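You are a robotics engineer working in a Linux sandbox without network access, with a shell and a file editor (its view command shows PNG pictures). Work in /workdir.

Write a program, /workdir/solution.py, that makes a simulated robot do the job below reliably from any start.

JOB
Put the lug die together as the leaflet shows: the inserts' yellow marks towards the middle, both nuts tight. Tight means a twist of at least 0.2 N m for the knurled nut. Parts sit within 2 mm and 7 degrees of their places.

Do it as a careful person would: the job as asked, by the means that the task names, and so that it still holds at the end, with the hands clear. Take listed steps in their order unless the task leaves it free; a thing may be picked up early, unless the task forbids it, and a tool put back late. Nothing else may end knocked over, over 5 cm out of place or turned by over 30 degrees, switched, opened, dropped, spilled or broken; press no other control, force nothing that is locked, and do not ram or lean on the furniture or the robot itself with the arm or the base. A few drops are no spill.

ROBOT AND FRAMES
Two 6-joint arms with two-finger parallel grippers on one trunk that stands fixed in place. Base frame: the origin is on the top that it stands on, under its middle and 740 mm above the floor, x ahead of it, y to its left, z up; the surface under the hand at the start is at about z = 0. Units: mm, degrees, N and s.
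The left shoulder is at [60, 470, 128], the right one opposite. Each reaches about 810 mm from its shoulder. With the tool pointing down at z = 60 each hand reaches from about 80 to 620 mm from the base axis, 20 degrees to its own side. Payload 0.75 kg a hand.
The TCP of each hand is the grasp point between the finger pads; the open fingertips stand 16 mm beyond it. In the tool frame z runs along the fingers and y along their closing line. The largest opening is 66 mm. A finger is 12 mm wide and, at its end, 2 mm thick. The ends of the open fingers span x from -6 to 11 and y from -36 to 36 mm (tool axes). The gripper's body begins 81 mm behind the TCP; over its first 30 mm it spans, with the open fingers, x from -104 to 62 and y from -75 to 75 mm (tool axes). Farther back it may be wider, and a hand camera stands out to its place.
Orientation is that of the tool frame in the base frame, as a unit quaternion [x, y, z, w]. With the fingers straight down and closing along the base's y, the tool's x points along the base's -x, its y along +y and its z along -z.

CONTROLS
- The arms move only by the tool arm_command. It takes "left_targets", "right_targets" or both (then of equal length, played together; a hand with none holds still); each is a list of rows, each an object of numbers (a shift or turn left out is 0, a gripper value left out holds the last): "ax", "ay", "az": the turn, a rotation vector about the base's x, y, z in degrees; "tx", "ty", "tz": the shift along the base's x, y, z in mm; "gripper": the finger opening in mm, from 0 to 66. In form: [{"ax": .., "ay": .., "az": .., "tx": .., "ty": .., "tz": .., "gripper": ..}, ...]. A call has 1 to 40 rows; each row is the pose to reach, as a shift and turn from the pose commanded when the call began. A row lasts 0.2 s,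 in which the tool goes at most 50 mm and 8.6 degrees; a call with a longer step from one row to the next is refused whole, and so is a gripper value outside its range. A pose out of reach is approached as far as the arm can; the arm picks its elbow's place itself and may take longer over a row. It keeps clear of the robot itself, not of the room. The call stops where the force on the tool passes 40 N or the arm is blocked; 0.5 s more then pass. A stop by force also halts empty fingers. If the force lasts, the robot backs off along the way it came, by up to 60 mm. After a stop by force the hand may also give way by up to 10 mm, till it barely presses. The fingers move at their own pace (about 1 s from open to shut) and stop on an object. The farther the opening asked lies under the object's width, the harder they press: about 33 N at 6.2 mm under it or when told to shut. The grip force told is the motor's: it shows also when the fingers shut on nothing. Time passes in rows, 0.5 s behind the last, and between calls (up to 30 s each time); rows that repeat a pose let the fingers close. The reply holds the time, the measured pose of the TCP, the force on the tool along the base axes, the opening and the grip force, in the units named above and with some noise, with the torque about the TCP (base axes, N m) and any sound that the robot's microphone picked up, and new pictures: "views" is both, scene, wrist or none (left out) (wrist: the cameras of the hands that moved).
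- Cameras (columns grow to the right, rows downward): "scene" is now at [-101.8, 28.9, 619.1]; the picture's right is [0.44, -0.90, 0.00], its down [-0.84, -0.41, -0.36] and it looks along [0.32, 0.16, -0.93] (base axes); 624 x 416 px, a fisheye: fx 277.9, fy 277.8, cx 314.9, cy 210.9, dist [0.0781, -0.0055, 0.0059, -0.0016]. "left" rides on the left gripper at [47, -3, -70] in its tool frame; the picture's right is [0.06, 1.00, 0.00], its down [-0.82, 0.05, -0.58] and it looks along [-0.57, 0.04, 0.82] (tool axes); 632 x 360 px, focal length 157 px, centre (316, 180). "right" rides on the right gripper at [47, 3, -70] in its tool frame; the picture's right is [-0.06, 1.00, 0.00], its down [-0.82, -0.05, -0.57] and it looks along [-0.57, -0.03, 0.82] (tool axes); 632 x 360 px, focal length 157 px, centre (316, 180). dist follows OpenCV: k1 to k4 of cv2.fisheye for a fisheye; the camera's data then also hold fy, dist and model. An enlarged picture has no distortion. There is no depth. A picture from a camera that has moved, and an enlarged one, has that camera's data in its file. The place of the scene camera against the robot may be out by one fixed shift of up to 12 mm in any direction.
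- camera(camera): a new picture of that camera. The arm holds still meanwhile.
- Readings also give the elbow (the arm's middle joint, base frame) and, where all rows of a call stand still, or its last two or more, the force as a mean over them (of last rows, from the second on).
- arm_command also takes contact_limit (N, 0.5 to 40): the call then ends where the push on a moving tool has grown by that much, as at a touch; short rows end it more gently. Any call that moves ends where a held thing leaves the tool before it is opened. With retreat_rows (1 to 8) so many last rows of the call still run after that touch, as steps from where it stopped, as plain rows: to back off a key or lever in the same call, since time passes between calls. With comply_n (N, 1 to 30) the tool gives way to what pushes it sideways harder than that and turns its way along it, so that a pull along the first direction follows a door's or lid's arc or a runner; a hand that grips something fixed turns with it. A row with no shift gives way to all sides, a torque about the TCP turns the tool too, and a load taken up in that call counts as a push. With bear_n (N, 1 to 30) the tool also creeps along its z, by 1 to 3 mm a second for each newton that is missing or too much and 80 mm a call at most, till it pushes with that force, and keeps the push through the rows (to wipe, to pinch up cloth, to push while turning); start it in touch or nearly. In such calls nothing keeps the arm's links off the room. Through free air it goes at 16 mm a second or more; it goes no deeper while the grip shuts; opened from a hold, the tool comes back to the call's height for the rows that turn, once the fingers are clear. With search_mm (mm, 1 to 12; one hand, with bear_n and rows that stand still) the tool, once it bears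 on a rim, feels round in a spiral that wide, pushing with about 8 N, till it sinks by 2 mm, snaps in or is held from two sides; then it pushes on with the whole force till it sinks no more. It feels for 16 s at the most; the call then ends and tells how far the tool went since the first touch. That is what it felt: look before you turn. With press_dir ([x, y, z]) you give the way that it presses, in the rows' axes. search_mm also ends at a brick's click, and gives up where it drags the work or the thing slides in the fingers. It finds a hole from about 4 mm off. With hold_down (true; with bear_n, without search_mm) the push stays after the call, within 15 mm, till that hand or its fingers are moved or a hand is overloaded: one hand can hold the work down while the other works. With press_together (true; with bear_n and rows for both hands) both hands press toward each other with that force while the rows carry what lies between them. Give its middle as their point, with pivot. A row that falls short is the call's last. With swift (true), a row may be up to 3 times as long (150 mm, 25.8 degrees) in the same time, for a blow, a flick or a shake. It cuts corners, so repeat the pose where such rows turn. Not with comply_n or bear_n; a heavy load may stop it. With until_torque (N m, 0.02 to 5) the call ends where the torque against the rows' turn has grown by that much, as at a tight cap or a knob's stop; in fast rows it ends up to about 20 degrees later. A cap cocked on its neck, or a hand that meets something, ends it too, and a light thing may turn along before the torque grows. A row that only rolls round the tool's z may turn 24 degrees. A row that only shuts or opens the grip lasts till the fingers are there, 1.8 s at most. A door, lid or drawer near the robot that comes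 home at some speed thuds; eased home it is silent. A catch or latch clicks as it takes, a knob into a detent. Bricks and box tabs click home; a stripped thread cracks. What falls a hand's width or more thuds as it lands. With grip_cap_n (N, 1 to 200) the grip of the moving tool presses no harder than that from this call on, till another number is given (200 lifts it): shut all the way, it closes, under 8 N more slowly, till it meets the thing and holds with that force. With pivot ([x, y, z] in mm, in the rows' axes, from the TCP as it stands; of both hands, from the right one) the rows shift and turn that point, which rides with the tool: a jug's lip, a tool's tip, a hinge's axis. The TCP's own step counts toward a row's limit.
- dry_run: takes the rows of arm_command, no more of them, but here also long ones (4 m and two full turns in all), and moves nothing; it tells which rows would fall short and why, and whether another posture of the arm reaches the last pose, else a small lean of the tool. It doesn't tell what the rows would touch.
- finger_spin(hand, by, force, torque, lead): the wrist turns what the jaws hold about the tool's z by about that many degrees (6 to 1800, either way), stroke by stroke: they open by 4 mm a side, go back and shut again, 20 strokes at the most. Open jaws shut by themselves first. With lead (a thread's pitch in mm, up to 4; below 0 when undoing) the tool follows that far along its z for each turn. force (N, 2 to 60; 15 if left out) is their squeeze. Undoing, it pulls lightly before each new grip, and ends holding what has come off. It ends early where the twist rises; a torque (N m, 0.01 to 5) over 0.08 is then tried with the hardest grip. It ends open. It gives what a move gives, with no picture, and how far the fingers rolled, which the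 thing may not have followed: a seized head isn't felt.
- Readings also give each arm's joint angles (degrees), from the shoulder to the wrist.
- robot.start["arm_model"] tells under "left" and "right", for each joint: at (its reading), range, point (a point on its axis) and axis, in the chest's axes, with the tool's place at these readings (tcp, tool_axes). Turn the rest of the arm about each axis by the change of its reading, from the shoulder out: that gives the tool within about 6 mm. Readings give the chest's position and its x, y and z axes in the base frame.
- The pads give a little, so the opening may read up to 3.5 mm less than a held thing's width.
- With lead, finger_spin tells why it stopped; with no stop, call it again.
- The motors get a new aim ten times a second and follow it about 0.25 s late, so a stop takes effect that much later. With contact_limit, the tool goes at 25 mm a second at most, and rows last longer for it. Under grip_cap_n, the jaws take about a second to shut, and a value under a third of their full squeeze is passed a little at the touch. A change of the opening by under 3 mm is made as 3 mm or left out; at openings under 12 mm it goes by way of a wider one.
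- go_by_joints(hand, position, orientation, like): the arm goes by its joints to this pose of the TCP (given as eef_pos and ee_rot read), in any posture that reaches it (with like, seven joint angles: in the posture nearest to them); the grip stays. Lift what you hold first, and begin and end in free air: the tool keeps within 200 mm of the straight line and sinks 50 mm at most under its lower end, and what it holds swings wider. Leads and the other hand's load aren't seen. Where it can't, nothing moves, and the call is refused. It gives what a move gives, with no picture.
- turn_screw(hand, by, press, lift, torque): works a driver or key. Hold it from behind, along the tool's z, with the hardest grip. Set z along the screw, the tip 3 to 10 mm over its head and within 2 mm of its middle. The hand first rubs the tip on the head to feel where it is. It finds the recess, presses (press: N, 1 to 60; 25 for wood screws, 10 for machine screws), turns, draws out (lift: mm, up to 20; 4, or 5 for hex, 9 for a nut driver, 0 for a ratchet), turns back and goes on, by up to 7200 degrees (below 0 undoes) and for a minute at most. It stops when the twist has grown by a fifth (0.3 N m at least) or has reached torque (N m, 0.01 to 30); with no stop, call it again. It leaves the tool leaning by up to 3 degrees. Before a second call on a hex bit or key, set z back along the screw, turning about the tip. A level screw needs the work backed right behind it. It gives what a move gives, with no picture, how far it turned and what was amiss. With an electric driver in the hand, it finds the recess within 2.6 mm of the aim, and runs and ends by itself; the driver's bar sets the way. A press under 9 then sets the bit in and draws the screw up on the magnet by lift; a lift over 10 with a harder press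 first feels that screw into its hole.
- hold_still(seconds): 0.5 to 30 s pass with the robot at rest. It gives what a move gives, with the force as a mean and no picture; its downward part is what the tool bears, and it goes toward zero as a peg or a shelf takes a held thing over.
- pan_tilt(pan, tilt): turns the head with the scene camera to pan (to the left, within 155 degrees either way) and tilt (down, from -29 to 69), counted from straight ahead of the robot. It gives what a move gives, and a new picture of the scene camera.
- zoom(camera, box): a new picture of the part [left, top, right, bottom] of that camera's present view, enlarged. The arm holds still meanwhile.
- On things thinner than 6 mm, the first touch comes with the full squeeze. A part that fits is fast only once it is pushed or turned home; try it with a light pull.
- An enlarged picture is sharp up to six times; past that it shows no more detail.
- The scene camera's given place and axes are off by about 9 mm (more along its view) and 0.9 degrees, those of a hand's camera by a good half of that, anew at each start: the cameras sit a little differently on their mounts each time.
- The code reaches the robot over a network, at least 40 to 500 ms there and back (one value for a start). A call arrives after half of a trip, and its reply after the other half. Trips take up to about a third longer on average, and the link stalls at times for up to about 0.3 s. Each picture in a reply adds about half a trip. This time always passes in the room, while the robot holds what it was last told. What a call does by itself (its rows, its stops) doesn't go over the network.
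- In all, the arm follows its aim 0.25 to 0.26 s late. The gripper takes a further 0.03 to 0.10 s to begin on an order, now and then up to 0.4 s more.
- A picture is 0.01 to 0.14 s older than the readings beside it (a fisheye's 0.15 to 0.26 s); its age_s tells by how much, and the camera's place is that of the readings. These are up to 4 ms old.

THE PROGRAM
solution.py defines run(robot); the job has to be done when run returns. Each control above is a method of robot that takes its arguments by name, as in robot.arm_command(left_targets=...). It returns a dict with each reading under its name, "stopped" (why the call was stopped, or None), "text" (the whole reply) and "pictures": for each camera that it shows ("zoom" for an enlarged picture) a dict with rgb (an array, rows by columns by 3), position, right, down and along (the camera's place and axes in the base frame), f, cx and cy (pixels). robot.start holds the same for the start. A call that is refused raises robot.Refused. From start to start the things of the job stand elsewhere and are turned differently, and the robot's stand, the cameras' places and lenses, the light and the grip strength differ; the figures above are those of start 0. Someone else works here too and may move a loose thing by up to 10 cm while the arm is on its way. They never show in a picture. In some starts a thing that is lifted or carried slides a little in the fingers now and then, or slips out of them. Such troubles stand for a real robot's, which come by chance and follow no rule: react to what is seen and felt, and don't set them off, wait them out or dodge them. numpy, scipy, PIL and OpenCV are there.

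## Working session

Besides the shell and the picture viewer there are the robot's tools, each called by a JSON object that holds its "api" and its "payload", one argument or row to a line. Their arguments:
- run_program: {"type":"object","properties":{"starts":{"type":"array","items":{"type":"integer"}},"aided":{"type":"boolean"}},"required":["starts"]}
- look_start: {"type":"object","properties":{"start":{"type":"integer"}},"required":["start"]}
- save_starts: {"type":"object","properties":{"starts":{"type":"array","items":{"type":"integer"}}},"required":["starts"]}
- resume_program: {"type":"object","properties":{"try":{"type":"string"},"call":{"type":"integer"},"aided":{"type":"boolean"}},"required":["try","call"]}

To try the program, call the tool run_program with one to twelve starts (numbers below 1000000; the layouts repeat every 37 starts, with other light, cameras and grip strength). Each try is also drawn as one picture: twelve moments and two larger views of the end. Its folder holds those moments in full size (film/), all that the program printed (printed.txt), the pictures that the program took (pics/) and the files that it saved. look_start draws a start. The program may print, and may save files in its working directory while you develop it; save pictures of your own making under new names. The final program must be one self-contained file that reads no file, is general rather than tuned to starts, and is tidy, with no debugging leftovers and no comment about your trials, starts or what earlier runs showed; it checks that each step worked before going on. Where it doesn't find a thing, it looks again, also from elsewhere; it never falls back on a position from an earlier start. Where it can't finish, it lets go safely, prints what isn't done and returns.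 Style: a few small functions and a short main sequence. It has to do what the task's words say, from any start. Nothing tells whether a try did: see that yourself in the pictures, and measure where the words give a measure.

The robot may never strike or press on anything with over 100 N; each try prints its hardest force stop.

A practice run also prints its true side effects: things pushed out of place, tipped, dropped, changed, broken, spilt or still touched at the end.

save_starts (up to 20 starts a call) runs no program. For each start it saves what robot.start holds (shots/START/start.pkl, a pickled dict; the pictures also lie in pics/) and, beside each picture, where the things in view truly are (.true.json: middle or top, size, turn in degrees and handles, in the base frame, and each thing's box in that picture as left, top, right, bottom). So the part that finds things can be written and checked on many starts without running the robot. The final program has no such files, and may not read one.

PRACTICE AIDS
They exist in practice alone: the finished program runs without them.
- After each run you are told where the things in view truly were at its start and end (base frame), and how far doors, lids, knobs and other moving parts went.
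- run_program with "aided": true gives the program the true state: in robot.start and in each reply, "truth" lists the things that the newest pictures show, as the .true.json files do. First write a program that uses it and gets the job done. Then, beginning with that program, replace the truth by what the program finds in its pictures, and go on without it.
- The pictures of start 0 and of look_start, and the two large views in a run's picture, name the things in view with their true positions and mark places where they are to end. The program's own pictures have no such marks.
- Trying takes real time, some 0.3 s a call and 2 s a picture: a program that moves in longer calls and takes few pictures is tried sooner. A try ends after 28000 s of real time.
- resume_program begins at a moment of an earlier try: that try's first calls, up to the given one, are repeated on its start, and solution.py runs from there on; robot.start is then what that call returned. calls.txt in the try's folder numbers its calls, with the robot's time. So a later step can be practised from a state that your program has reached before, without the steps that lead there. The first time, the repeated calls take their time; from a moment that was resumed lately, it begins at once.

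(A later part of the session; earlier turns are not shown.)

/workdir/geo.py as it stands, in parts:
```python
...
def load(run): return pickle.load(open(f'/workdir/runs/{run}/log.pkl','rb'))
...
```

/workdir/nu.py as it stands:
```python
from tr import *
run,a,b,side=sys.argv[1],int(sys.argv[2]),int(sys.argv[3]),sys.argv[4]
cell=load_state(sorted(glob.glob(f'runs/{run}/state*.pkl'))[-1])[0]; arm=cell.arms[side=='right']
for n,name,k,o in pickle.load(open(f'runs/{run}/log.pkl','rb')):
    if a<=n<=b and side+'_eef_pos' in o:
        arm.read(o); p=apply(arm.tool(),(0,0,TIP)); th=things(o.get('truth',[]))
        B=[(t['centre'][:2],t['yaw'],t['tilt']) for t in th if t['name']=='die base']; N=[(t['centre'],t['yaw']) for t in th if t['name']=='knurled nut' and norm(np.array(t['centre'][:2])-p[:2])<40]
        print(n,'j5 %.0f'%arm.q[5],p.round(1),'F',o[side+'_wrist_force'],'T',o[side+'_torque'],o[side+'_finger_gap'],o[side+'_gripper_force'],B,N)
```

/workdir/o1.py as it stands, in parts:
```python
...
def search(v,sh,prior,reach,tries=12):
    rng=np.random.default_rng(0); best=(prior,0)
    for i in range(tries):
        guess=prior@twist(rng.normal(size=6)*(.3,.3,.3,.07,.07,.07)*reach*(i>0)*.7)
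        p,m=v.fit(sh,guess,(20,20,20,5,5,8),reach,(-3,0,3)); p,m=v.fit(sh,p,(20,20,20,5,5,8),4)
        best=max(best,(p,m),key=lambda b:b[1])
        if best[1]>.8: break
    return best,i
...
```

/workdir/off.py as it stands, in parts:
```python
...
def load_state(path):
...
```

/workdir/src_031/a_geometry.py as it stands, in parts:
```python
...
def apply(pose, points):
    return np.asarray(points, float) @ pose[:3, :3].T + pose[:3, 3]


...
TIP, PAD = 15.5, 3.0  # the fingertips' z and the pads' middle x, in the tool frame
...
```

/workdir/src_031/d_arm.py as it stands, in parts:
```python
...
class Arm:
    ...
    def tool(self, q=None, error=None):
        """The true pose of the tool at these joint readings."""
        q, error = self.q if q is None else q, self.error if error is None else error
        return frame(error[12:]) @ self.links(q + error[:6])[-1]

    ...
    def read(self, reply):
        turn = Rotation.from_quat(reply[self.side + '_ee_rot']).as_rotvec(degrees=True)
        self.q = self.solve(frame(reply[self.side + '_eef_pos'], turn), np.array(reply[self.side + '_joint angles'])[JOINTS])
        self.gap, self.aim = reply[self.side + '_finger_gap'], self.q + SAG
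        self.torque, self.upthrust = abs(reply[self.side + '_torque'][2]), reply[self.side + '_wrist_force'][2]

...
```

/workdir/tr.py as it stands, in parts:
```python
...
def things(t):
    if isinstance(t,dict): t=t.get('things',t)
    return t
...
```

```bash
cd /workdir && cat > nv.py <<'EOF'
from tr import *
for run in sys.argv[1:]:
    L=pickle.load(open(f'runs/{run}/log.pkl','rb'))
    n0=[int(re.search(r'\[(\d+)\]',l)[1]) for l in open(f'runs/{run}/dev.txt') if re.search('STEP 2[01] ',l) and 'nut' in l]
    n0=[int(re.search(r'\[(\d+)\]',l)[1]) for l in open(f'runs/{run}/dev.txt') if 'STEP' in l and 'nut' in l][2:]
    if not n0: continue
    print('==',run)
    line=''
    for i,(n,name,k,o) in enumerate(L):
        if n<n0[0] or name!='arm_command': continue
        side='left' if 'left_targets' in k else 'right'
        rows=k[side+'_targets']
        if 'tx' in rows[0]: continue
        fine='until_torque' not in k and abs(rows[-1]['az'])<8
        if fine or o.get('stopped'):
            p=np.array(o[side+'_eef_pos'])
            N=[t['yaw'] for t in things(o.get('truth',[])) if t['name']=='knurled nut' and norm(np.array(t['centre'][:2])-p[:2])<45]
            if not fine: line+='\n  stop g%.0f '%o[side+'_gripper_force']
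            line+='| %.0f %s %.2f '%(o[side+'_joint angles'][6],N and int(N[0]),abs(o[side+'_torque'][2]))
    print(line[:1500])
EOF
python3 nv.py 031_start37 031_start39 031_start40 031_start42 031_start43 031_start46 031_start49 031_start56 031_start38
```

```text
== 031_start37

  stop g24 | 68 [] 0.21 | 70 [] 0.36 | 76 [] 0.28 | 80 [] 0.26 | 86 [] 0.14 
  stop g24 | 107 [] 0.23 | 109 [] 0.58 
  stop g24 | 85 [] 0.27 | 87 [] 0.33 | 92 [] 0.46 
== 031_start39

  stop g21 | -79 [] 0.25 | -82 [] 0.26 | -86 [] 0.30 | -91 [] 0.32 | -97 [] 0.17 | -102 [] 0.18 | -107 [] 0.17 | -111 [] 0.33 | -117 [] 0.12 | -120 [] 0.48 
  stop g21 | 85 [] 0.34 | 87 [] 0.30 | 91 [] 0.43 
== 031_start40

  stop g33 | -79 [] 0.26 | -81 [] 0.33 | -86 [] 0.36 | -91 [] 0.49 
  stop g33 | 63 [] 0.22 | 65 [] 0.41 | 70 [] 0.46 
== 031_start42

  stop g29 | -70 [] 0.28 | -72 [] 0.30 | -76 [] 0.42 
  stop g29 | 92 [] 0.34 | 94 [] 0.24 | 99 [] 0.35 | 104 [] 0.34 | 109 [] 0.32 | 114 [] 0.19 | 119 [] 0.16 | 124 [] 0.23 | 128 [] 0.35 | 133 [] 0.30 | 140 [] 0.05 
  stop g29 | 146 [] 0.33 | 148 [] 0.26 | 152 [] 0.49 
== 031_start43

  stop g32 | -73 [] 0.30 | -74 [] 0.45 
  stop g32 | 66 [] 0.37 | 68 [] 0.42 | 73 [] 0.53 
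== 031_start46

  stop g34 | -83 [] 0.23 | -86 [] 0.35 | -90 [] 0.44 
  stop g33 | 57 [] 0.27 | 59 [] 0.30 | 63 [] 0.39 | 68 [] 0.50 
== 031_start49

  stop g33 | -48 [] 0.28 | -50 [] 0.23 | -54 [] 0.47 
  stop g33 | 50 [] 0.42 | 52 [] 0.23 | 56 [] 0.45 
== 031_start56

  stop g33 | 155 [] 0.12 
  stop g32 | 126 [] 0.21 | 128 [] 0.24 | 133 [] 0.32 | 137 [] 0.38 | 143 [] 0.40 
  stop g33 | 74 [] 0.32 | 75 [] 0.38 | 80 [] 0.50 
== 031_start38

  stop g26 | -77 [] 0.31 | -80 [] 0.23 | -84 [] 0.33 | -89 [] 0.29 | -95 [] 0.14 | -100 [] 0.11 
  stop g26 | -114 [] 0.28 | -116 [] 0.31 | -122 [] 0.04 | -126 [] 0.14 | -131 [] 0.20 | -136 [] 0.26 | -141 [] 0.27 | -146 [] 0.32 | -151 [] 0.01 
  stop g26 | 131 [] 0.15 | 129 [] 0.30 | 124 [] 0.26 | 118 [] 0.06 | 113 [] 0.06 
  stop g20 | 59 [] 0.00 | 55 [] 0.01 | 50 [] 0.02 | 45 [] 0.05 | 40 [] 0.08 
  stop g20 | -64 [] 0.02 | -68 [] 0.06 | -73 [] 0.13 | -78 [] 0.14 | -82 [] 0.24 | -87 [] 0.28 | -92 [] 0.23 | -97 [] 0.31 | -102 [] 0.26 | -107 [] 0.34 | -112 [] 0.31 
  stop g26 | 157 [] 0.12 | 154 [] 0.37 | 150 [] 0.42 | 144 [] 0.33 | 139 [] 0.36 | 134 [] 0.11 
  stop g26 | 96 [] 0.33 | 92 [] 0.08 | 87 [] 0.14 | 83 [] 0.17 | 78 [] 0.14 
  stop g20 | 45 [] 0.03 | 41 [] 0.04 | 36 [] 0.02 | 31 [] 0.01 | 26 [] 0.04 
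  stop g20 | -83 [] 0.03 | -88 [] 0.01 | -93 [] 0.03 | -97 [] 0.13 | -102 [] 0.09 
  stop g26 | 149 [] 0.11 | 146 [] 0.30 | 142 [] 0.37 | 136 [] 0.29 | 131 [] 0.12 
  stop g26 | 113 [] 0.21 | 109 [] 0.02 
  stop g26 | 158 [] 0.09 | 155 [] 0.36 | 150 [] 0.38 | 145 [] 0.38 | 139 [] 0.14 
  stop g22 | 123 [] 0.12 | 120 [] 0.22 | 114 [] 0.05 | 109 [] 0.07 | 104 [] 0.01 
  stop g20 | -60 [] 0.05 | -65 [] 0.01 | -70 [] 0.05 | -75 [] 0.07 | -80 [] 0.03 
```

```bash
cd /workdir && cat > nw.py <<'EOF'
from tr import *
run,name=sys.argv[1],sys.argv[2]
last=None
for n,nm,k,o in pickle.load(open(f'runs/{run}/log.pkl','rb')):
    th=things(o.get('truth',[]))
    P=sorted((tuple(int(c) for c in t['centre']),int(t['tilt'])) for t in th if t['name']==name)
    if P and P!=last and int(sys.argv[3])<=n<=int(sys.argv[4]): print(n,P)
    if P: last=P
EOF
grep STEP runs/031_start44/dev.txt | cut -c1-50 | tr '\n' ';'; python3 nw.py 031_start44 "ejector pin" 450 1400 | cut -c1-200 | tail -40
```

```text
[100] ===== STEP 0 rail real 178 robot 158 sim 185;[165] ===== STEP 1 rail real 313 robot 292 sim 269;[226] ===== STEP 2 ejector plate real 440 robot 41;[274] ===== STEP 3 ejector pin real 511 robot 489 ;[316] ===== STEP 4 ejector pin real 566 robot 543 ;[353] ===== STEP 5 ejector pin real 612 robot 588 ;[392] ===== STEP 6 ejector pin real 669 robot 644 ;[431] ===== STEP 7 spring real 726 robot 700 sim 6;[468] ===== STEP 8 spring real 783 robot 753 sim 6;[503] ===== STEP 9 holder plate real 845 robot 812;[611] ===== STEP 10 runner block real 1195 robot 1;[650] ===== STEP 11 insert real 1270 robot 1234 si;[698] ===== STEP 12 insert real 1372 robot 1336 si;[737] ===== STEP 13 sprue cone real 1471 robot 143;[779] ===== STEP 14 core pin real 1544 robot 1505 ;[815] ===== STEP 15 core pin real 1597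 robot 1557 ;[934] ===== STEP 16 washer real 1877 robot 1833 si;[969] ===== STEP 17 washer real 1951 robot 1906 si;[1003] ===== STEP 18 nut real 2010 robot 1963 sim ;[1040] ===== STEP 19 nut real 2080 robot 2032 sim ;[1080] ===== STEP 20 nut real 2147 robot 2098 sim ;[1229] ===== STEP 21 nut real 2996 robot 2943 sim ;1037 [((180, -41, 47), 0), ((181, -67, 47), 0), ((234, -39, 47), 0), ((235, -65, 47), 0)]
1044 [((180, -41, 47), 0), ((181, -67, 47), 0), ((235, -65, 47), 0)]
1085 [((180, -41, 47), 0), ((181, -67, 47), 0), ((234, -39, 47), 0), ((235, -65, 47), 0)]
1099 [((180, -42, 47), 0), ((181, -67, 47), 0), ((233, -39, 47), 2), ((234, -65, 47), 2)]
1100 [((180, -67, 47), 1), ((180, -42, 47), 1), ((232, -40, 47), 4), ((233, -66, 47), 2)]
1106 [((180, -67, 47), 1), ((180, -42, 47), 1), ((232, -40, 47), 3), ((233, -66, 47), 2)]
1122 [((180, -67, 47), 1), ((180, -41, 47), 1), ((232, -40, 47), 3), ((233, -66, 47), 2)]
1128 [((180, -41, 47), 1), ((181, -67, 47), 1), ((232, -40, 47), 3), ((233, -66, 47), 2)]
1154 [((180, -42, 47), 1), ((181, -67, 47), 1), ((232, -40, 47), 3), ((233, -66, 47), 2)]
1155 [((182, -71, 47), 1), ((183, -45, 47), 1), ((235, -73, 47), 2), ((235, -47, 47), 2)]
1163 [((195, -37, 47), 1), ((197, -63, 47), 1), ((247, -32, 47), 2), ((250, -57, 47), 2)]
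1164 [((195, -37, 47), 1), ((197, -63, 47), 1), ((247, -32, 47), 2), ((250, -58, 47), 2)]
1166 [((195, -37, 47), 1), ((197, -62, 47), 1), ((247, -31, 47), 2), ((250, -57, 47), 2)]
1175 [((195, -37, 47), 1), ((197, -62, 47), 1), ((250, -57, 47), 2)]
1180 [((195, -37, 47), 1), ((197, -62, 47), 1), ((247, -31, 47), 2), ((250, -57, 47), 2)]
1181 [((195, -37, 47), 1), ((197, -62, 47), 1), ((250, -57, 47), 2)]
1192 [((195, -37, 47), 1), ((197, -62, 47), 1), ((247, -31, 47), 2), ((250, -57, 47), 2)]
1210 [((195, -37, 47), 1), ((197, -63, 47), 1), ((247, -32, 47), 2), ((250, -58, 47), 2)]
1215 [((195, -34, 47), 1), ((199, -60, 47), 1), ((248, -27, 47), 2), ((251, -53, 47), 2)]
1233 [((195, -34, 47), 1), ((199, -60, 47), 1), ((251, -53, 47), 2)]
1248 [((196, -34, 47), 1), ((199, -60, 47), 1), ((251, -53, 47), 2)]
1249 [((196, -34, 47), 0), ((199, -60, 47), 1), ((251, -53, 47), 2)]
1255 [((196, -34, 47), 0), ((199, -60, 47), 0), ((251, -53, 47), 2)]
1301 [((196, -35, 47), 0), ((199, -60, 47), 0), ((251, -53, 47), 2)]
1305 [((189, -30, 47), 1), ((192, -4, 47), 1), ((241, -36, 47), 2)]
1323 [((189, -30, 47), 1), ((192, -4, 47), 1), ((241, -36, 47), 2), ((244, -10, 47), 2)]
1325 [((189, -30, 47), 1), ((192, -4, 47), 1), ((241, -36, 47), 2)]
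1335 [((189, -30, 47), 1), ((192, -4, 47), 1), ((241, -36, 47), 2), ((244, -10, 47), 2)]
1364 [((189, -30, 47), 1), ((192, -4, 47), 0), ((241, -36, 47), 2), ((244, -10, 47), 2)]
1366 [((189, -30, 47), 1), ((192, -4, 47), 1), ((242, -36, 47), 0), ((245, -10, 47), 0)]
1367 [((189, -31, 54), 5), ((192, -4, 47), 1), ((242, -36, 47), 0), ((245, -10, 47), 0)]
1369 [((180, -36, 56), 10), ((181, -9, 48), 3), ((233, -38, 47), 0), ((234, -12, 47), 0)]
1370 [((180, -36, 53), 5), ((181, -9, 47), 2), ((233, -38, 47), 0), ((234, -12, 47), 0)]
1371 [((180, -36, 53), 5), ((181, -9, 47), 2), ((232, -38, 47), 0), ((234, -12, 47), 0)]
1373 [((180, -36, 53), 3), ((181, -9, 47), 2), ((232, -38, 47), 0), ((234, -12, 47), 0)]
1374 [((180, -36, 53), 4), ((181, -9, 47), 1), ((232, -38, 47), 0), ((234, -12, 47), 0)]
1376 [((180, -38, 53), 4), ((181, -11, 47), 1), ((232, -39, 47), 0), ((233, -13, 47), 0)]
1377 [((178, -39, 53), 3), ((179, -13, 47), 0), ((232, -40, 47), 0), ((232, -14, 47), 0)]
1378 [((178, -39, 53), 3), ((179, -13, 47), 0), ((232, -40, 47), 0)]
1379 [((178, -39, 53), 3), ((179, -13, 47), 0), ((232, -40, 47), 0), ((232, -14, 47), 0)]
```

```bash
cd /workdir && python3 nu.py 031_start44 1085 1108 right | cut -c1-200; for n in "cavity insert" "holder plate" "ejector plate" "runner block"; do python3 nw.py 031_start44 "$n" 1080 1153 | cut -c1-200 | tail -8; done
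```

```text
1086 j5 -160 [271.  -48.4 116.7] F [-0.3, -1.6, -1.0] T [0.12, -0.02, -0.05] 37.4 0.0 [([207.0, -53.0], 2.0, 0)] []
1087 j5 -160 [270.5 -49.2 110. ] F [1.7, 3.9, 3.3] T [-0.19, 0.09, -0.02] 37.4 0.0 [([207.0, -53.0], 2.0, 0)] []
1088 j5 -160 [270.4 -49.7 103.1] F [1.9, 2.7, 2.9] T [-0.15, 0.1, -0.01] 37.4 0.0 [([207.0, -53.0], 2.0, 0)] []
1089 j5 -160 [270.6 -51.   96.4] F [0.6, 1.7, 3.0] T [-0.18, 0.08, -0.04] 37.4 0.0 [([207.0, -53.0], 2.0, 0)] []
1090 j5 -160 [270.8 -50.7  91.5] F [0.2, 1.5, 4.1] T [-0.17, 0.08, 0.0] 37.4 0.0 [([207.0, -53.0], 2.0, 0)] []
1091 j5 -160 [270.8 -50.7  87.5] F [0.5, 1.2, 3.4] T [-0.21, 0.1, -0.01] 37.4 0.0 [([207.0, -53.0], 2.0, 0)] []
1092 j5 -160 [270.6 -50.9  83.5] F [0.7, 1.4, 2.8] T [-0.2, 0.02, 0.06] 37.4 0.1 [([207.0, -53.0], 2.0, 0)] []
1093 j5 -160 [270.5 -51.   81.6] F [-1.1, -0.4, 3.4] T [-0.03, 0.07, 0.0] 37.4 0.0 [([207.0, -53.0], 2.0, 0)] []
1094 j5 -160 [270.6 -51.2  79.8] F [-0.4, -0.7, 3.1] T [-0.18, 0.13, 0.04] 37.4 0.1 [([207.0, -53.0], 2.0, 0)] []
1095 j5 -160 [270.1 -50.9  79.5] F [-1.7, -1.8, 6.1] T [-0.05, -0.11, 0.0] 26.3 25.8 [([207.0, -53.0], 2.0, 0)] []
1096 j5 -160 [270.5 -50.3  78.6] F [1.3, 4.2, 14.0] T [-0.31, 0.0, -0.08] 25.5 26.2 [([207.0, -53.0], 2.0, 0)] []
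1097 j5 160 [271.  -50.8  69.7] F [-0.5, 0.4, 0.4] T [0.11, -0.24, 0.04] 22.6 26.1 [([207.0, -53.0], 2.0, 0)] []
1098 j5 160 [270.9 -50.8  69.8] F [-1.3, -2.2, -10.3] T [0.25, -0.17, 0.03] 22.6 26.3 [([207.0, -53.0], 2.0, 0)] []
1099 j5 161 [270.8 -53.6  71.6] F [-2.1, -6.0, -2.6] T [0.18, -0.11, 0.01] 37.4 0.1 [([207.0, -53.0], 2.0, 0)] []
1100 j5 -160 [270.  -53.9  72.3] F [-3.0, -8.1, -2.2] T [0.18, -0.08, -0.05] 37.4 0.1 [([207.0, -53.0], 2.0, 0)] []
1101 j5 -161 [270.  -52.2  77.7] F [-0.5, 0.7, 0.3] T [-0.2, 0.03, 0.02] 37.4 0.1 [([207.0, -53.0], 2.0, 0)] []
1102 j5 -160 [270.3 -51.3  78.6] F [-1.0, -2.5, -1.1] T [-0.11, 0.11, -0.04] 37.4 0.1 [([207.0, -53.0], 2.0, 0)] []
1103 j5 -160 [271.1 -49.1  81.3] F [0.0, 1.4, 0.2] T [0.06, -0.08, -0.01] 37.4 0.0 [([207.0, -53.0], 2.0, 0)] []
1104 j5 -160 [271.5 -49.4  81.2] F [1.7, 3.4, 0.2] T [-0.2, 0.0, 0.03] 25.5 26.1 [([207.0, -53.0], 2.0, 0)] []
1105 j5 -160 [271.6 -49.2  81.2] F [2.6, 4.1, 10.3] T [-0.31, 0.11, 0.07] 25.5 25.8 [([207.0, -53.0], 2.0, 0)] []
1106 j5 160 [271.  -49.5  79.3] F [-3.8, -7.0, -0.5] T [0.11, -0.22, 0.06] 25.5 25.9 [([207.0, -53.0], 2.0, 0)] []
1107 j5 160 [270.8 -49.6  79.5] F [-4.0, -6.4, -4.7] T [0.25, -0.2, 0.05] 25.5 25.8 [([207.0, -53.0], 2.0, 0)] []
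1108 j5 160 [270.3 -50.7  81. ] F [-3.2, -6.0, -2.5] T [0.22, -0.06, 0.0] 37.4 0.0 [([207.0, -53.0], 2.0, 0)] []
1099 [((180, -54, 67), 0), ((232, -53, 67), 0)]
1100 [((179, -55, 67), 0), ((231, -53, 67), 0)]
1136 [((179, -54, 67), 0), ((231, -53, 67), 0)]
1137 [((179, -54, 67), 0), ((232, -53, 67), 0)]
1100 [((206, -54, 59), 0)]
1128 [((207, -54, 59), 0)]
1147 [((207, -53, 59), 0)]
1149 [((207, -54, 59), 0)]
1096 [((208, -52, 67), 0)]
1097 [((208, -53, 67), 0)]
1099 [((206, -53, 67), 0)]
1100 [((205, -53, 67), 0)]
```

```bash
cd /workdir && grep "STEP" runs/031_start45/dev.txt | tail -4 | cut -c1-60; python3 nu.py 031_start45 1075 1112 left | cut -c1-200 | sed 's/T \[[^]]*\]//'; python3 nw.py 031_start45 "knurled nut" 990 1080 | tail -12
```

```text
[948] ===== STEP 17 washer real 1869 robot 1831 sim 1433.2
[985] ===== STEP 18 nut real 1933 robot 1894 sim 1480.2
[1023] ===== STEP 19 nut real 2000 robot 1959 sim 1531.8
[1062] ===== STEP 20 nut real 2083 robot 2040 sim 1584.2
1075 j5 160 [107.7  36.4  86.1] F [0.4, -2.0, 3.9]  36.9 0.0 [([116.0, -27.0], -82.0, 0)] [([108.0, 35.0, 86.0], -137.0)]
1076 j5 160 [107.7  36.2  83.3] F [0.2, -2.5, 3.5]  36.9 0.1 [([116.0, -27.0], -82.0, 0)] [([108.0, 35.0, 86.0], -137.0)]
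1077 j5 160 [107.5  35.6  81.9] F [0.1, -0.9, 3.4]  36.9 0.1 [([116.0, -27.0], -82.0, 0)] [([108.0, 35.0, 86.0], -137.0)]
1078 j5 160 [107.7  36.3  81. ] F [0.8, -3.5, 4.2]  36.9 0.0 [([116.0, -27.0], -82.0, 0)] [([108.0, 35.0, 86.0], -137.0)]
1079 j5 160 [107.3  36.3  80.1] F [1.3, -2.4, 3.5]  36.9 0.1 [([116.0, -27.0], -82.0, 0)] [([108.0, 35.0, 86.0], -137.0)]
1080 j5 160 [107.6  36.2  79.8] F [1.0, -1.3, 7.2]  25.5 26.5 [([116.0, -27.0], -82.0, 0)] [([108.0, 35.0, 86.0], -137.0)]
1081 j5 160 [107.8  35.7  78.9] F [0.2, -1.8, 14.6]  25.5 27.0 [([116.0, -27.0], -82.0, 0)] [([108.0, 35.0, 86.0], -137.0)]
1082 j5 -160 [107.9  35.6  70.5] F [0.4, 0.2, -0.4]  22.6 26.3 [([116.0, -27.0], -82.0, 0)] [([108.0, 35.0, 85.0], -98.0)]
1083 j5 -160 [107.9  35.7  70.5] F [1.1, -0.3, -9.4]  22.6 27.2 [([116.0, -27.0], -82.0, 0)] [([108.0, 35.0, 85.0], -98.0)]
1084 j5 -160 [107.4  39.2  70.7] F [0.0, 3.3, -2.2]  37.4 0.0 [([116.0, -27.0], -82.0, 0)] [([108.0, 35.0, 85.0], -98.0)]
1085 j5 160 [105.6  39.5  73.3] F [-2.0, 8.8, -2.8]  37.4 0.2 [([116.0, -27.0], -82.0, 0)] [([108.0, 35.0, 85.0], -98.0)]
1086 j5 160 [107.6  38.   77.8] F [-1.3, 7.1, -2.5]  37.4 0.0 [([116.0, -27.0], -82.0, 0)] [([108.0, 35.0, 85.0], -98.0)]
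1087 j5 160 [107.3  34.8  81.7] F [-0.4, 5.5, 0.0]  37.4 0.1 [([116.0, -27.0], -82.0, 0)] [([108.0, 35.0, 85.0], -98.0)]
1088 j5 160 [107.2  35.6  80.9] F [0.2, -3.8, 1.6]  37.4 0.0 [([116.0, -27.0], -82.0, 0)] [([108.0, 35.0, 85.0], -98.0)]
1089 j5 160 [107.6  35.7  80.8] F [1.3, -5.7, 3.1]  25.7 27.1 [([116.0, -27.0], -82.0, 0)] [([108.0, 35.0, 85.0], -98.0)]
1090 j5 160 [107.6  35.5  80.7] F [0.2, -3.3, 11.4]  25.5 26.7 [([116.0, -27.0], -82.0, 0)] [([108.0, 35.0, 85.0], -99.0)]
1091 j5 -160 [107.8  35.7  78.3] F [0.2, 5.8, -1.0]  25.5 26.8 [([116.0, -27.0], -82.0, 0)] [([108.0, 35.0, 84.0], -61.0)]
1092 j5 -160 [107.8  35.8  78.3] F [-1.1, 7.8, -0.5]  25.5 27.3 [([116.0, -27.0], -82.0, 0)] [([108.0, 35.0, 84.0], -61.0)]
1093 j5 -161 [107.6  36.8  78.6] F [-0.2, 7.0, -2.9]  37.4 0.2 [([116.0, -27.0], -82.0, 0)] [([108.0, 35.0, 84.0], -61.0)]
1094 j5 160 [106.7  37.   80.1] F [-1.0, 2.4, 1.0]  37.4 0.0 [([116.0, -27.0], -82.0, 0)] [([108.0, 35.0, 84.0], -61.0)]
1095 j5 160 [107.9  36.9  80.3] F [-1.4, 9.3, 0.1]  25.5 27.1 [([116.0, -27.0], -82.0, 0)] [([108.0, 35.0, 84.0], -63.0)]
1096 j5 161 [107.9  36.8  80.3] F [-0.4, 6.8, 6.9]  25.5 26.6 [([116.0, -27.0], -82.0, 0)] [([108.0, 35.0, 84.0], -63.0)]
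1097 j5 -160 [107.2  36.6  78.1] F [-0.8, 9.3, -0.4]  25.5 26.7 [([116.0, -27.0], -82.0, 0)] [([108.0, 35.0, 83.0], -25.0)]
1098 j5 -160 [107.2  36.7  78.2] F [-2.1, 7.2, -1.4]  25.5 26.6 [([116.0, -27.0], -82.0, 0)] [([108.0, 35.0, 83.0], -26.0)]
1099 j5 -160 [107.2  37.   78.3] F [-0.8, 3.7, -0.7]  37.4 0.0 [([116.0, -27.0], -82.0, 0)] [([108.0, 35.0, 83.0], -26.0)]
1100 j5 160 [106.7  37.4  80.8] F [-1.1, 7.4, -1.2]  37.4 0.0 [([116.0, -27.0], -82.0, 0)] [([108.0, 35.0, 83.0], -26.0)]
1101 j5 160 [107.8  36.6  78. ] F [-0.4, -4.7, 1.6]  37.4 0.1 [([116.0, -27.0], -82.0, 0)] [([108.0, 35.0, 83.0], -26.0)]
1102 j5 160 [108.   36.5  78. ] F [0.5, -3.8, 0.5]  37.4 0.0 [([116.0, -27.0], -82.0, 0)] [([108.0, 35.0, 83.0], -26.0)]
1103 j5 160 [106.9  36.2  78.7] F [0.1, -0.9, -1.2]  37.4 0.1 [([116.0, -27.0], -82.0, 0)] [([108.0, 35.0, 83.0], -26.0)]
1104 j5 160 [107.9  36.5  78.7] F [1.1, -3.3, 0.6]  25.7 27.4 [([116.0, -27.0], -82.0, 0)] [([108.0, 35.0, 83.0], -27.0)]
1105 j5 160 [107.9  36.4  78.6] F [1.1, -7.2, 8.4]  25.5 27.1 [([116.0, -27.0], -82.0, 0)] [([108.0, 35.0, 83.0], -27.0)]
1106 j5 -160 [107.7  36.2  77.6] F [0.6, -2.0, 1.5]  25.5 27.4 [([116.0, -27.0], -82.0, 0)] [([108.0, 35.0, 82.0], 12.0)]
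1107 j5 -160 [107.7  36.4  77.5] F [-0.7, 2.3, -4.4]  25.5 26.8 [([116.0, -27.0], -82.0, 0)] [([108.0, 35.0, 82.0], 12.0)]
1108 j5 -160 [107.7  36.6  77.6] F [-0.3, 2.1, -1.3]  37.4 0.0 [([116.0, -27.0], -82.0, 0)] [([108.0, 35.0, 82.0], 12.0)]
1109 j5 160 [106.5  38.1  79.5] F [-0.5, 4.9, -2.3]  37.4 0.1 [([116.0, -27.0], -82.0, 0)] [([108.0, 35.0, 82.0], 12.0)]
1110 j5 160 [107.9  37.   81.4] F [-1.2, 2.2, -1.3]  37.4 0.0 [([116.0, -27.0], -82.0, 0)] [([108.0, 35.0, 82.0], 12.0)]
1111 j5 160 [107.8  35.4  81.2] F [0.4, -1.1, 0.7]  37.4 0.1 [([116.0, -27.0], -82.0, 0)] [([108.0, 35.0, 82.0], 12.0)]
1112 j5 160 [107.6  35.7  80.1] F [1.3, -4.9, 0.3]  37.4 0.3 [([116.0, -27.0], -82.0, 0)] [([108.0, 35.0, 82.0], 12.0)]
1047 [((108, 35, 86), 0), ((124, -90, 103), 1)]
1048 [((108, 35, 86), 0), ((124, -90, 102), 1)]
1049 [((108, 35, 86), 0), ((125, -90, 100), 1)]
1050 [((108, 35, 86), 0), ((125, -91, 99), 1)]
1052 [((108, 35, 86), 0), ((125, -90, 98), 1)]
1054 [((108, 35, 86), 0), ((125, -91, 97), 1)]
1055 [((108, 35, 86), 0), ((125, -91, 96), 1)]
1056 [((108, 35, 86), 0), ((125, -90, 93), 2)]
1057 [((108, 35, 86), 0), ((125, -90, 89), 2)]
1058 [((108, 35, 86), 0), ((125, -90, 86), 0)]
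1062 [((108, 35, 86), 0)]
1069 [((108, 35, 86), 0), ((125, -90, 86), 0)]
```

```bash
cd /workdir && for r in 031_start37 031_start42 031_start56; do echo $r; python3 - $r <<'EOF'
from tr import *
run=sys.argv[1]
L=pickle.load(open(f'runs/{run}/log.pkl','rb'))
cell=load_state(sorted(glob.glob(f'runs/{run}/state*.pkl'))[-1])[0]
stops=[i for i,(n,name,k,o) in enumerate(L) if 'until_torque' in k and o.get('stopped')]
i0={'031_start37':stops[0],'031_start42':stops[1],'031_start56':stops[0]}[run]
side='left' if 'left_targets' in L[i0][2] else 'right'; arm=cell.arms[side=='right']
for n,name,k,o in L[i0-2:i0+(17 if run=='031_start42' else 11)]:
    if side+'_eef_pos' not in o: continue
    arm.read(o); r=k.get(side+'_targets',[{}])[-1]
    print(n,'j5 %.0f'%arm.q[5],apply(arm.tool(),(0,0,TIP)).round(1),o[side+'_wrist_force'],o[side+'_torque'][2],o[side+'_finger_gap'],'cmd',np.round([r.get(a,0) for a in ('tx','ty','tz','az')],1),(o.get('stopped') or '')[:150])
EOF
done
```

```text
031_start37
1090 j5 -160 [205.1  -3.5  80.6] [0.3, 2.6, -0.2] -0.01 26.1 cmd [0. 0. 0. 0.] 
1091 j5 -160 [205.2  -3.4  80.5] [1.4, 7.2, 8.6] 0.02 26.1 cmd [ 0.  0. -5. -0.] 
1092 j5 68 [204.6  -2.8  79.7] [-0.6, 1.7, 1.1] -0.21 25.7 cmd [   0.     0.     0.  -319.7] stopped in row 21 (right hand): the torque grew by the amount asked; the commanded pose is now the measured one
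1093 j5 70 [204.5  -2.8  79.6] [-2.0, -3.6, -0.1] 0.36 25.7 cmd [ 0.  0.  0. -5.] 
1094 j5 76 [204.1  -2.7  79.7] [-2.1, -5.5, 0.3] 0.28 26.1 cmd [ 0.  0.  0. -5.] 
1095 j5 81 [203.3  -2.2  79.7] [-3.7, -2.1, 0.9] 0.26 26.1 cmd [ 0.  0.  0. -5.] 
1096 j5 86 [202.   -1.6  79.6] [-1.7, -0.1, 0.3] 0.14 25.7 cmd [ 0.  0.  0. -5.] 
1097 j5 107 [198.9   1.6  79.8] [-1.0, 1.4, 2.6] -0.23 24.6 cmd [  0.    0.    0.  -73.7] stopped in row 3 (right hand): the torque grew by the amount asked; the commanded pose is now the measured one
1098 j5 109 [199.3   1.5  79.8] [0.9, -0.3, 0.3] 0.58 24.6 cmd [ 0.  0.  0. -5.] 
1099 j5 109 [199.3   1.5  79.8] [-1.3, -6.6, -7.5] 0.48 24.6 cmd [-0. -0.  5.  0.] 
1100 j5 111 [197.8  -0.   80.9] [-3.1, -7.0, -4.1] -0.04 36.7 cmd [0. 0. 0. 0.] 
1101 j5 113 [197.4  -2.2 122.7] [-2.5, -8.0, -3.5] -0.04 36.7 cmd [-1.8 -3.  42.3 -1.3] 
031_start42
1105 j5 -160 [185.2 -74.   80.4] [0.0, 0.2, -0.3] 0.01 25.5 cmd [0. 0. 0. 0.] 
1106 j5 -160 [185.2 -73.8  80.3] [1.2, 2.2, 11.7] 0.01 25.5 cmd [-0.  0. -5.  0.] 
1107 j5 92 [185.2 -73.8  79.2] [0.4, 1.3, -0.5] -0.34 25.5 cmd [   0.     0.     0.  -320.3] stopped in row 23 (right hand): the torque grew by the amount asked; the commanded pose is now the measured one
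1108 j5 94 [185.5 -74.1  79.2] [0.0, -2.7, -0.1] 0.24 25.5 cmd [ 0.  0.  0. -5.] 
1109 j5 99 [184.6 -73.7  79.1] [1.5, 4.1, 3.5] 0.35 25.5 cmd [ 0.  0.  0. -5.] 
1110 j5 104 [183.6 -73.4  79.2] [-0.3, 1.9, -0.7] 0.34 25.9 cmd [ 0.  0.  0. -5.] 
1111 j5 109 [183.  -72.3  79.1] [-0.2, 2.8, -0.3] 0.32 26.2 cmd [ 0.  0.  0. -5.] 
1112 j5 115 [182.3 -71.   79.2] [-0.1, 6.3, 1.2] 0.19 25.9 cmd [ 0.  0.  0. -5.] 
1113 j5 119 [182.2 -70.   79.1] [0.9, 10.7, 1.1] 0.16 25.2 cmd [ 0.  0.  0. -5.] 
1114 j5 124 [182.1 -68.9  79.2] [1.3, 11.2, 0.4] 0.23 24.8 cmd [ 0.  0.  0. -5.] 
1115 j5 128 [181.8 -67.9  79.2] [0.2, 11.9, 0.4] 0.35 24.8 cmd [ 0.  0.  0. -5.] 
1116 j5 133 [181.9 -66.8  79.3] [0.7, 11.6, 0.3] 0.3 24.5 cmd [ 0.  0.  0. -5.] 
1117 j5 140 [182.1 -65.6  79.5] [1.1, 15.3, -1.6] 0.05 23.4 cmd [ 0.  0.  0. -5.] 
1118 j5 146 [183.1 -62.8  80.3] [-0.9, 0.4, -0.6] -0.33 21.0 cmd [  0.    0.    0.  -20.3] stopped in row 3 (right hand): the torque grew by the amount asked; the commanded pose is now the measured one
1119 j5 148 [183.1 -62.2  80.4] [0.5, 2.5, -0.4] 0.26 21.0 cmd [ 0.  0.  0. -5.] 
1120 j5 153 [183.6 -61.9  80.6] [1.5, 1.1, -1.5] 0.49 21.0 cmd [ 0.  0.  0. -5.] 
1121 j5 153 [183.6 -61.9  80.5] [0.8, 1.2, -10.3] 0.37 21.0 cmd [ 0. -0.  5. -0.] 
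1122 j5 153 [183.9 -62.   80.5] [-0.5, -1.1, -0.3] -0.04 36.8 cmd [0. 0. 0. 0.] 
1123 j5 155 [183.4 -65.3 119.7] [0.6, 0.3, -3.1] 0.01 36.8 cmd [ 0.5 -1.  41.4 -0.5] 
031_start56
1390 j5 111 [  9.7 -97.   82.8] [1.9, -5.3, -0.2] -0.02 26.4 cmd [0. 0. 0. 0.] 
1391 j5 111 [  9.7 -97.   82.8] [1.4, 0.0, 12.7] -0.06 26.4 cmd [-0. -0. -5.  0.] 
1392 j5 155 [  8.1 -94.9  81.8] [0.1, 1.1, -0.1] -0.12 25.2 cmd [  0.    0.    0.  -49.3] stopped in row 6 (right hand): the torque grew by the amount asked; the commanded pose is now the measured one
1393 j5 155 [  8.  -95.1  81.9] [0.3, -0.3, -14.6] -0.13 25.2 cmd [ 0.  0.  5. -0.] 
1394 j5 155 [  8.2 -97.   82.4] [0.6, -3.6, -2.5] -0.05 37.2 cmd [0. 0. 0. 0.] 
1395 j5 110 [  9.2 -96.9  82.8] [1.0, 1.1, -1.6] -0.04 37.2 cmd [ 0.   0.   0.  44.8] 
1396 j5 110 [  9.2 -96.7  82.8] [-0.2, 6.0, 0.3] -0.07 26.4 cmd [0. 0. 0. 0.] 
1397 j5 110 [  9.2 -96.7  82.7] [0.9, 2.4, 9.7] -0.08 26.4 cmd [-0. -0. -5.  0.] 
1398 j5 126 [  8.4 -96.1  82.8] [-0.3, 1.5, 2.1] -0.21 25.2 cmd [  0.    0.    0.  -49.6] stopped in row 3 (right hand): the torque grew by the amount asked; the commanded pose is now the measured one
1399 j5 128 [  8.4 -96.1  82.8] [0.2, -1.4, -0.8] 0.24 25.2 cmd [ 0.  0.  0. -5.] 
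1400 j5 133 [  8.4 -96.1  82.8] [1.1, -1.8, 0.3] 0.32 25.2 cmd [ 0.  0.  0. -5.] 
1401 j5 137 [  8.3 -96.   82.8] [-0.2, 3.3, 5.7] 0.38 25.6 cmd [ 0.  0.  0. -5.] 
1402 j5 143 [  8.1 -95.8  82.8] [-1.7, 1.9, 0.4] 0.4 25.6 cmd [ 0.  0.  0. -5.] 
```

```bash
cd /workdir && sed -n '/STEP 9 /,$p' runs/031_start47/dev.txt | cut -c1-220 | head -40; cat so.py; python3 so.py 031_start37 031_start38 031_start39 031_start40 031_start42 031_start43 031_start44 031_start45 031_start46 031_start47 031_start49 031_start56 | cut -c1-250
```

```text
[499] ===== STEP 9 holder plate real 834 robot 807 sim 715.4
[499] PICK right holder plate [407.97 -29.71  74.19] lean 15 q [ 49.  39.  73.   6.  55. -28.] st 521
[503]   fit 162 locate met 0.80 n 392 f 270 [ 0.26 -2.76  0.99 -0.01  0.03  0.09]
[511]   sink -0.60 in 7 [-1.05 -0.96 -0.6   0.5  -0.17 -0.01] F [-2.6, -2.1, 2.6] gate 
[512]   grip 0 -> 53.8
[512]   heave from [ 49.07  38.73  73.96   5.97  54.75 -29.15] 14.88414534317097
[514]   heave [ 48.97  26.02  76.6    4.98  66.81 -27.5 ]
[514] PUT holder plate [ 0.  0. 51.] turn 0
[518]   hold 163 met 0.79 best 0.84  [-0.26 -0.07 -0.42  0.02 -0.09 -0.19] gap 53.8
[519]   fit 164 locate met 0.83 n 240 f 338 [-0.75  1.24  0.05  0.04 -0.11  0.63]
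[551]   sink 11.03 in 31 [ 0.65  0.55 11.03  1.05 -0.53 -0.1 ] F [3.0, 2.8, 7.8] gate 0.9@1.9 1.0@1.2 0.9@0.5 0.8@0.4 0.8@0.2 0.5@-1.3
[552]   rub 2 [ 0.59  0.49 11.06  1.14 -0.29 -0.07] F [1.4, 0.7, 6.0]
[554]   sink 11.05 in 2 [ 0.61  0.46 11.05  1.07 -0.38  0.  ] F [1.5, -2.7, 9.8] gate 
[555]   rub 2 [ 0.64  0.49 11.01  0.83 -0.3   0.02] F [1.0, -2.4, 8.7]
[556]   sink 11.00 in 1 [ 0.69  0.38 11.    0.82 -0.44 -0.08] F [2.7, -0.2, 14.3] gate 
[557]   rub 3 [ 0.59  0.38 10.9   0.81 -0.44 -0.08] F [3.8, 3.3, 13.8]
[558]   sink 10.83 in 1 [ 0.65  0.45 10.83  1.06 -0.54 -0.02] F [3.0, 2.0, 17.9] gate 
[559]   rub 3 [ 0.52  0.43 10.79  0.65 -0.29  0.03] F [5.9, 8.3, 9.8]
[560]   sink 10.80 in 1 [ 0.59  0.38 10.8   0.81 -0.44 -0.08] F [4.4, 4.2, 15.7] gate 
[561]   rub 2 [ 0.48  0.41 10.78  0.57 -0.21  0.04] F [4.3, 3.9, 6.2]
[562]   sink 10.78 in 1 [ 0.48  0.31 10.78  0.57 -0.21  0.04] F [3.6, 2.9, 15.4] gate 
[563]   !! arm_command stopped in row 6 (right hand): the held thing left the tool; the commanded pose is now the measured one []
[563] TROUBLE fill Trouble the right arm was stopped: stopped in row 6 (right hand): the held thing left the tool; the commanded pose is now the measured one 
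[563] RECOVER
[564]   grip 0 -> 0.0
[565]   grip 10.0 -> 10.1
[608] TROUBLE survey Trouble the leaflet or the die is not in sight 
[608] TROUBLE recover Trouble the leaflet or the die is not in sight 
[608] RECOVER
[647] TROUBLE survey Trouble the leaflet or the die is not in sight 
[647] TROUBLE recover Trouble the leaflet or the die is not in sight 
[647] RECOVER
[686] TROUBLE survey Trouble the leaflet or the die is not in sight 
[686] TROUBLE recover Trouble the leaflet or the die is not in sight 
[686] RECOVER
[725] TROUBLE survey Trouble the leaflet or the die is not in sight 
[725] TROUBLE recover Trouble the leaflet or the die is not in sight 
[725] 1254, in attempt
    self.recover()
    ~~~~~~~~~~~~^^
from tr import *
for run in sys.argv[1:]:
    L=open(f'runs/{run}/dev.txt').read().split('\n'); T=truths(run)
    for i,l in enumerate(L):
        if 'TROUBLE' in l and ('left the tool' in l or 'slipped' in l):
            n=int(l[1:l.index(']')]); pk=[x for x in L[:i] if 'PICK' in x][-1]; g=[x for x in L[:i] if 'grip 0' in x][-1]
            m=re.search(r'PICK (\w+) (.*?) \[(.*?)\]',pk); name=NAMES.get(m[2],m[2]); xy=np.array(m[3].split(),float)[:2]
            print(run,n,m[2],xy,g, 'picks before',sum('PICK' in x for x in L[:i]))
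            for k in [k for k in sorted(T) if n-2<=k<=n+25][:4]+[k for k in sorted(T) if n<=k<=n+25][-1:]:
                print('   ',k,[(t['centre'],t['tilt']) for t in things(T[k]) if t['name']==name and norm(np.array(t['centre'][:2])-xy)<80])
031_start43 310 ejector plate [338.96 172.54] [309]   grip 0 -> 49.8 picks before 3
    308 [([341.0, 171.0, 5.0], 0)]
    309 [([340.0, 171.0, 5.0], 0)]
    310 [([337.0, 174.0, 5.0], 0)]
    311 [([337.0, 174.0, 5.0], 0)]
    335 [([337.0, 174.0, 5.0], 0)]
031_start47 563 holder plate [407.97 -29.71] [512]   grip 0 -> 53.8 picks before 10
    561 []
    562 []
    563 []
    564 []
    588 []
```

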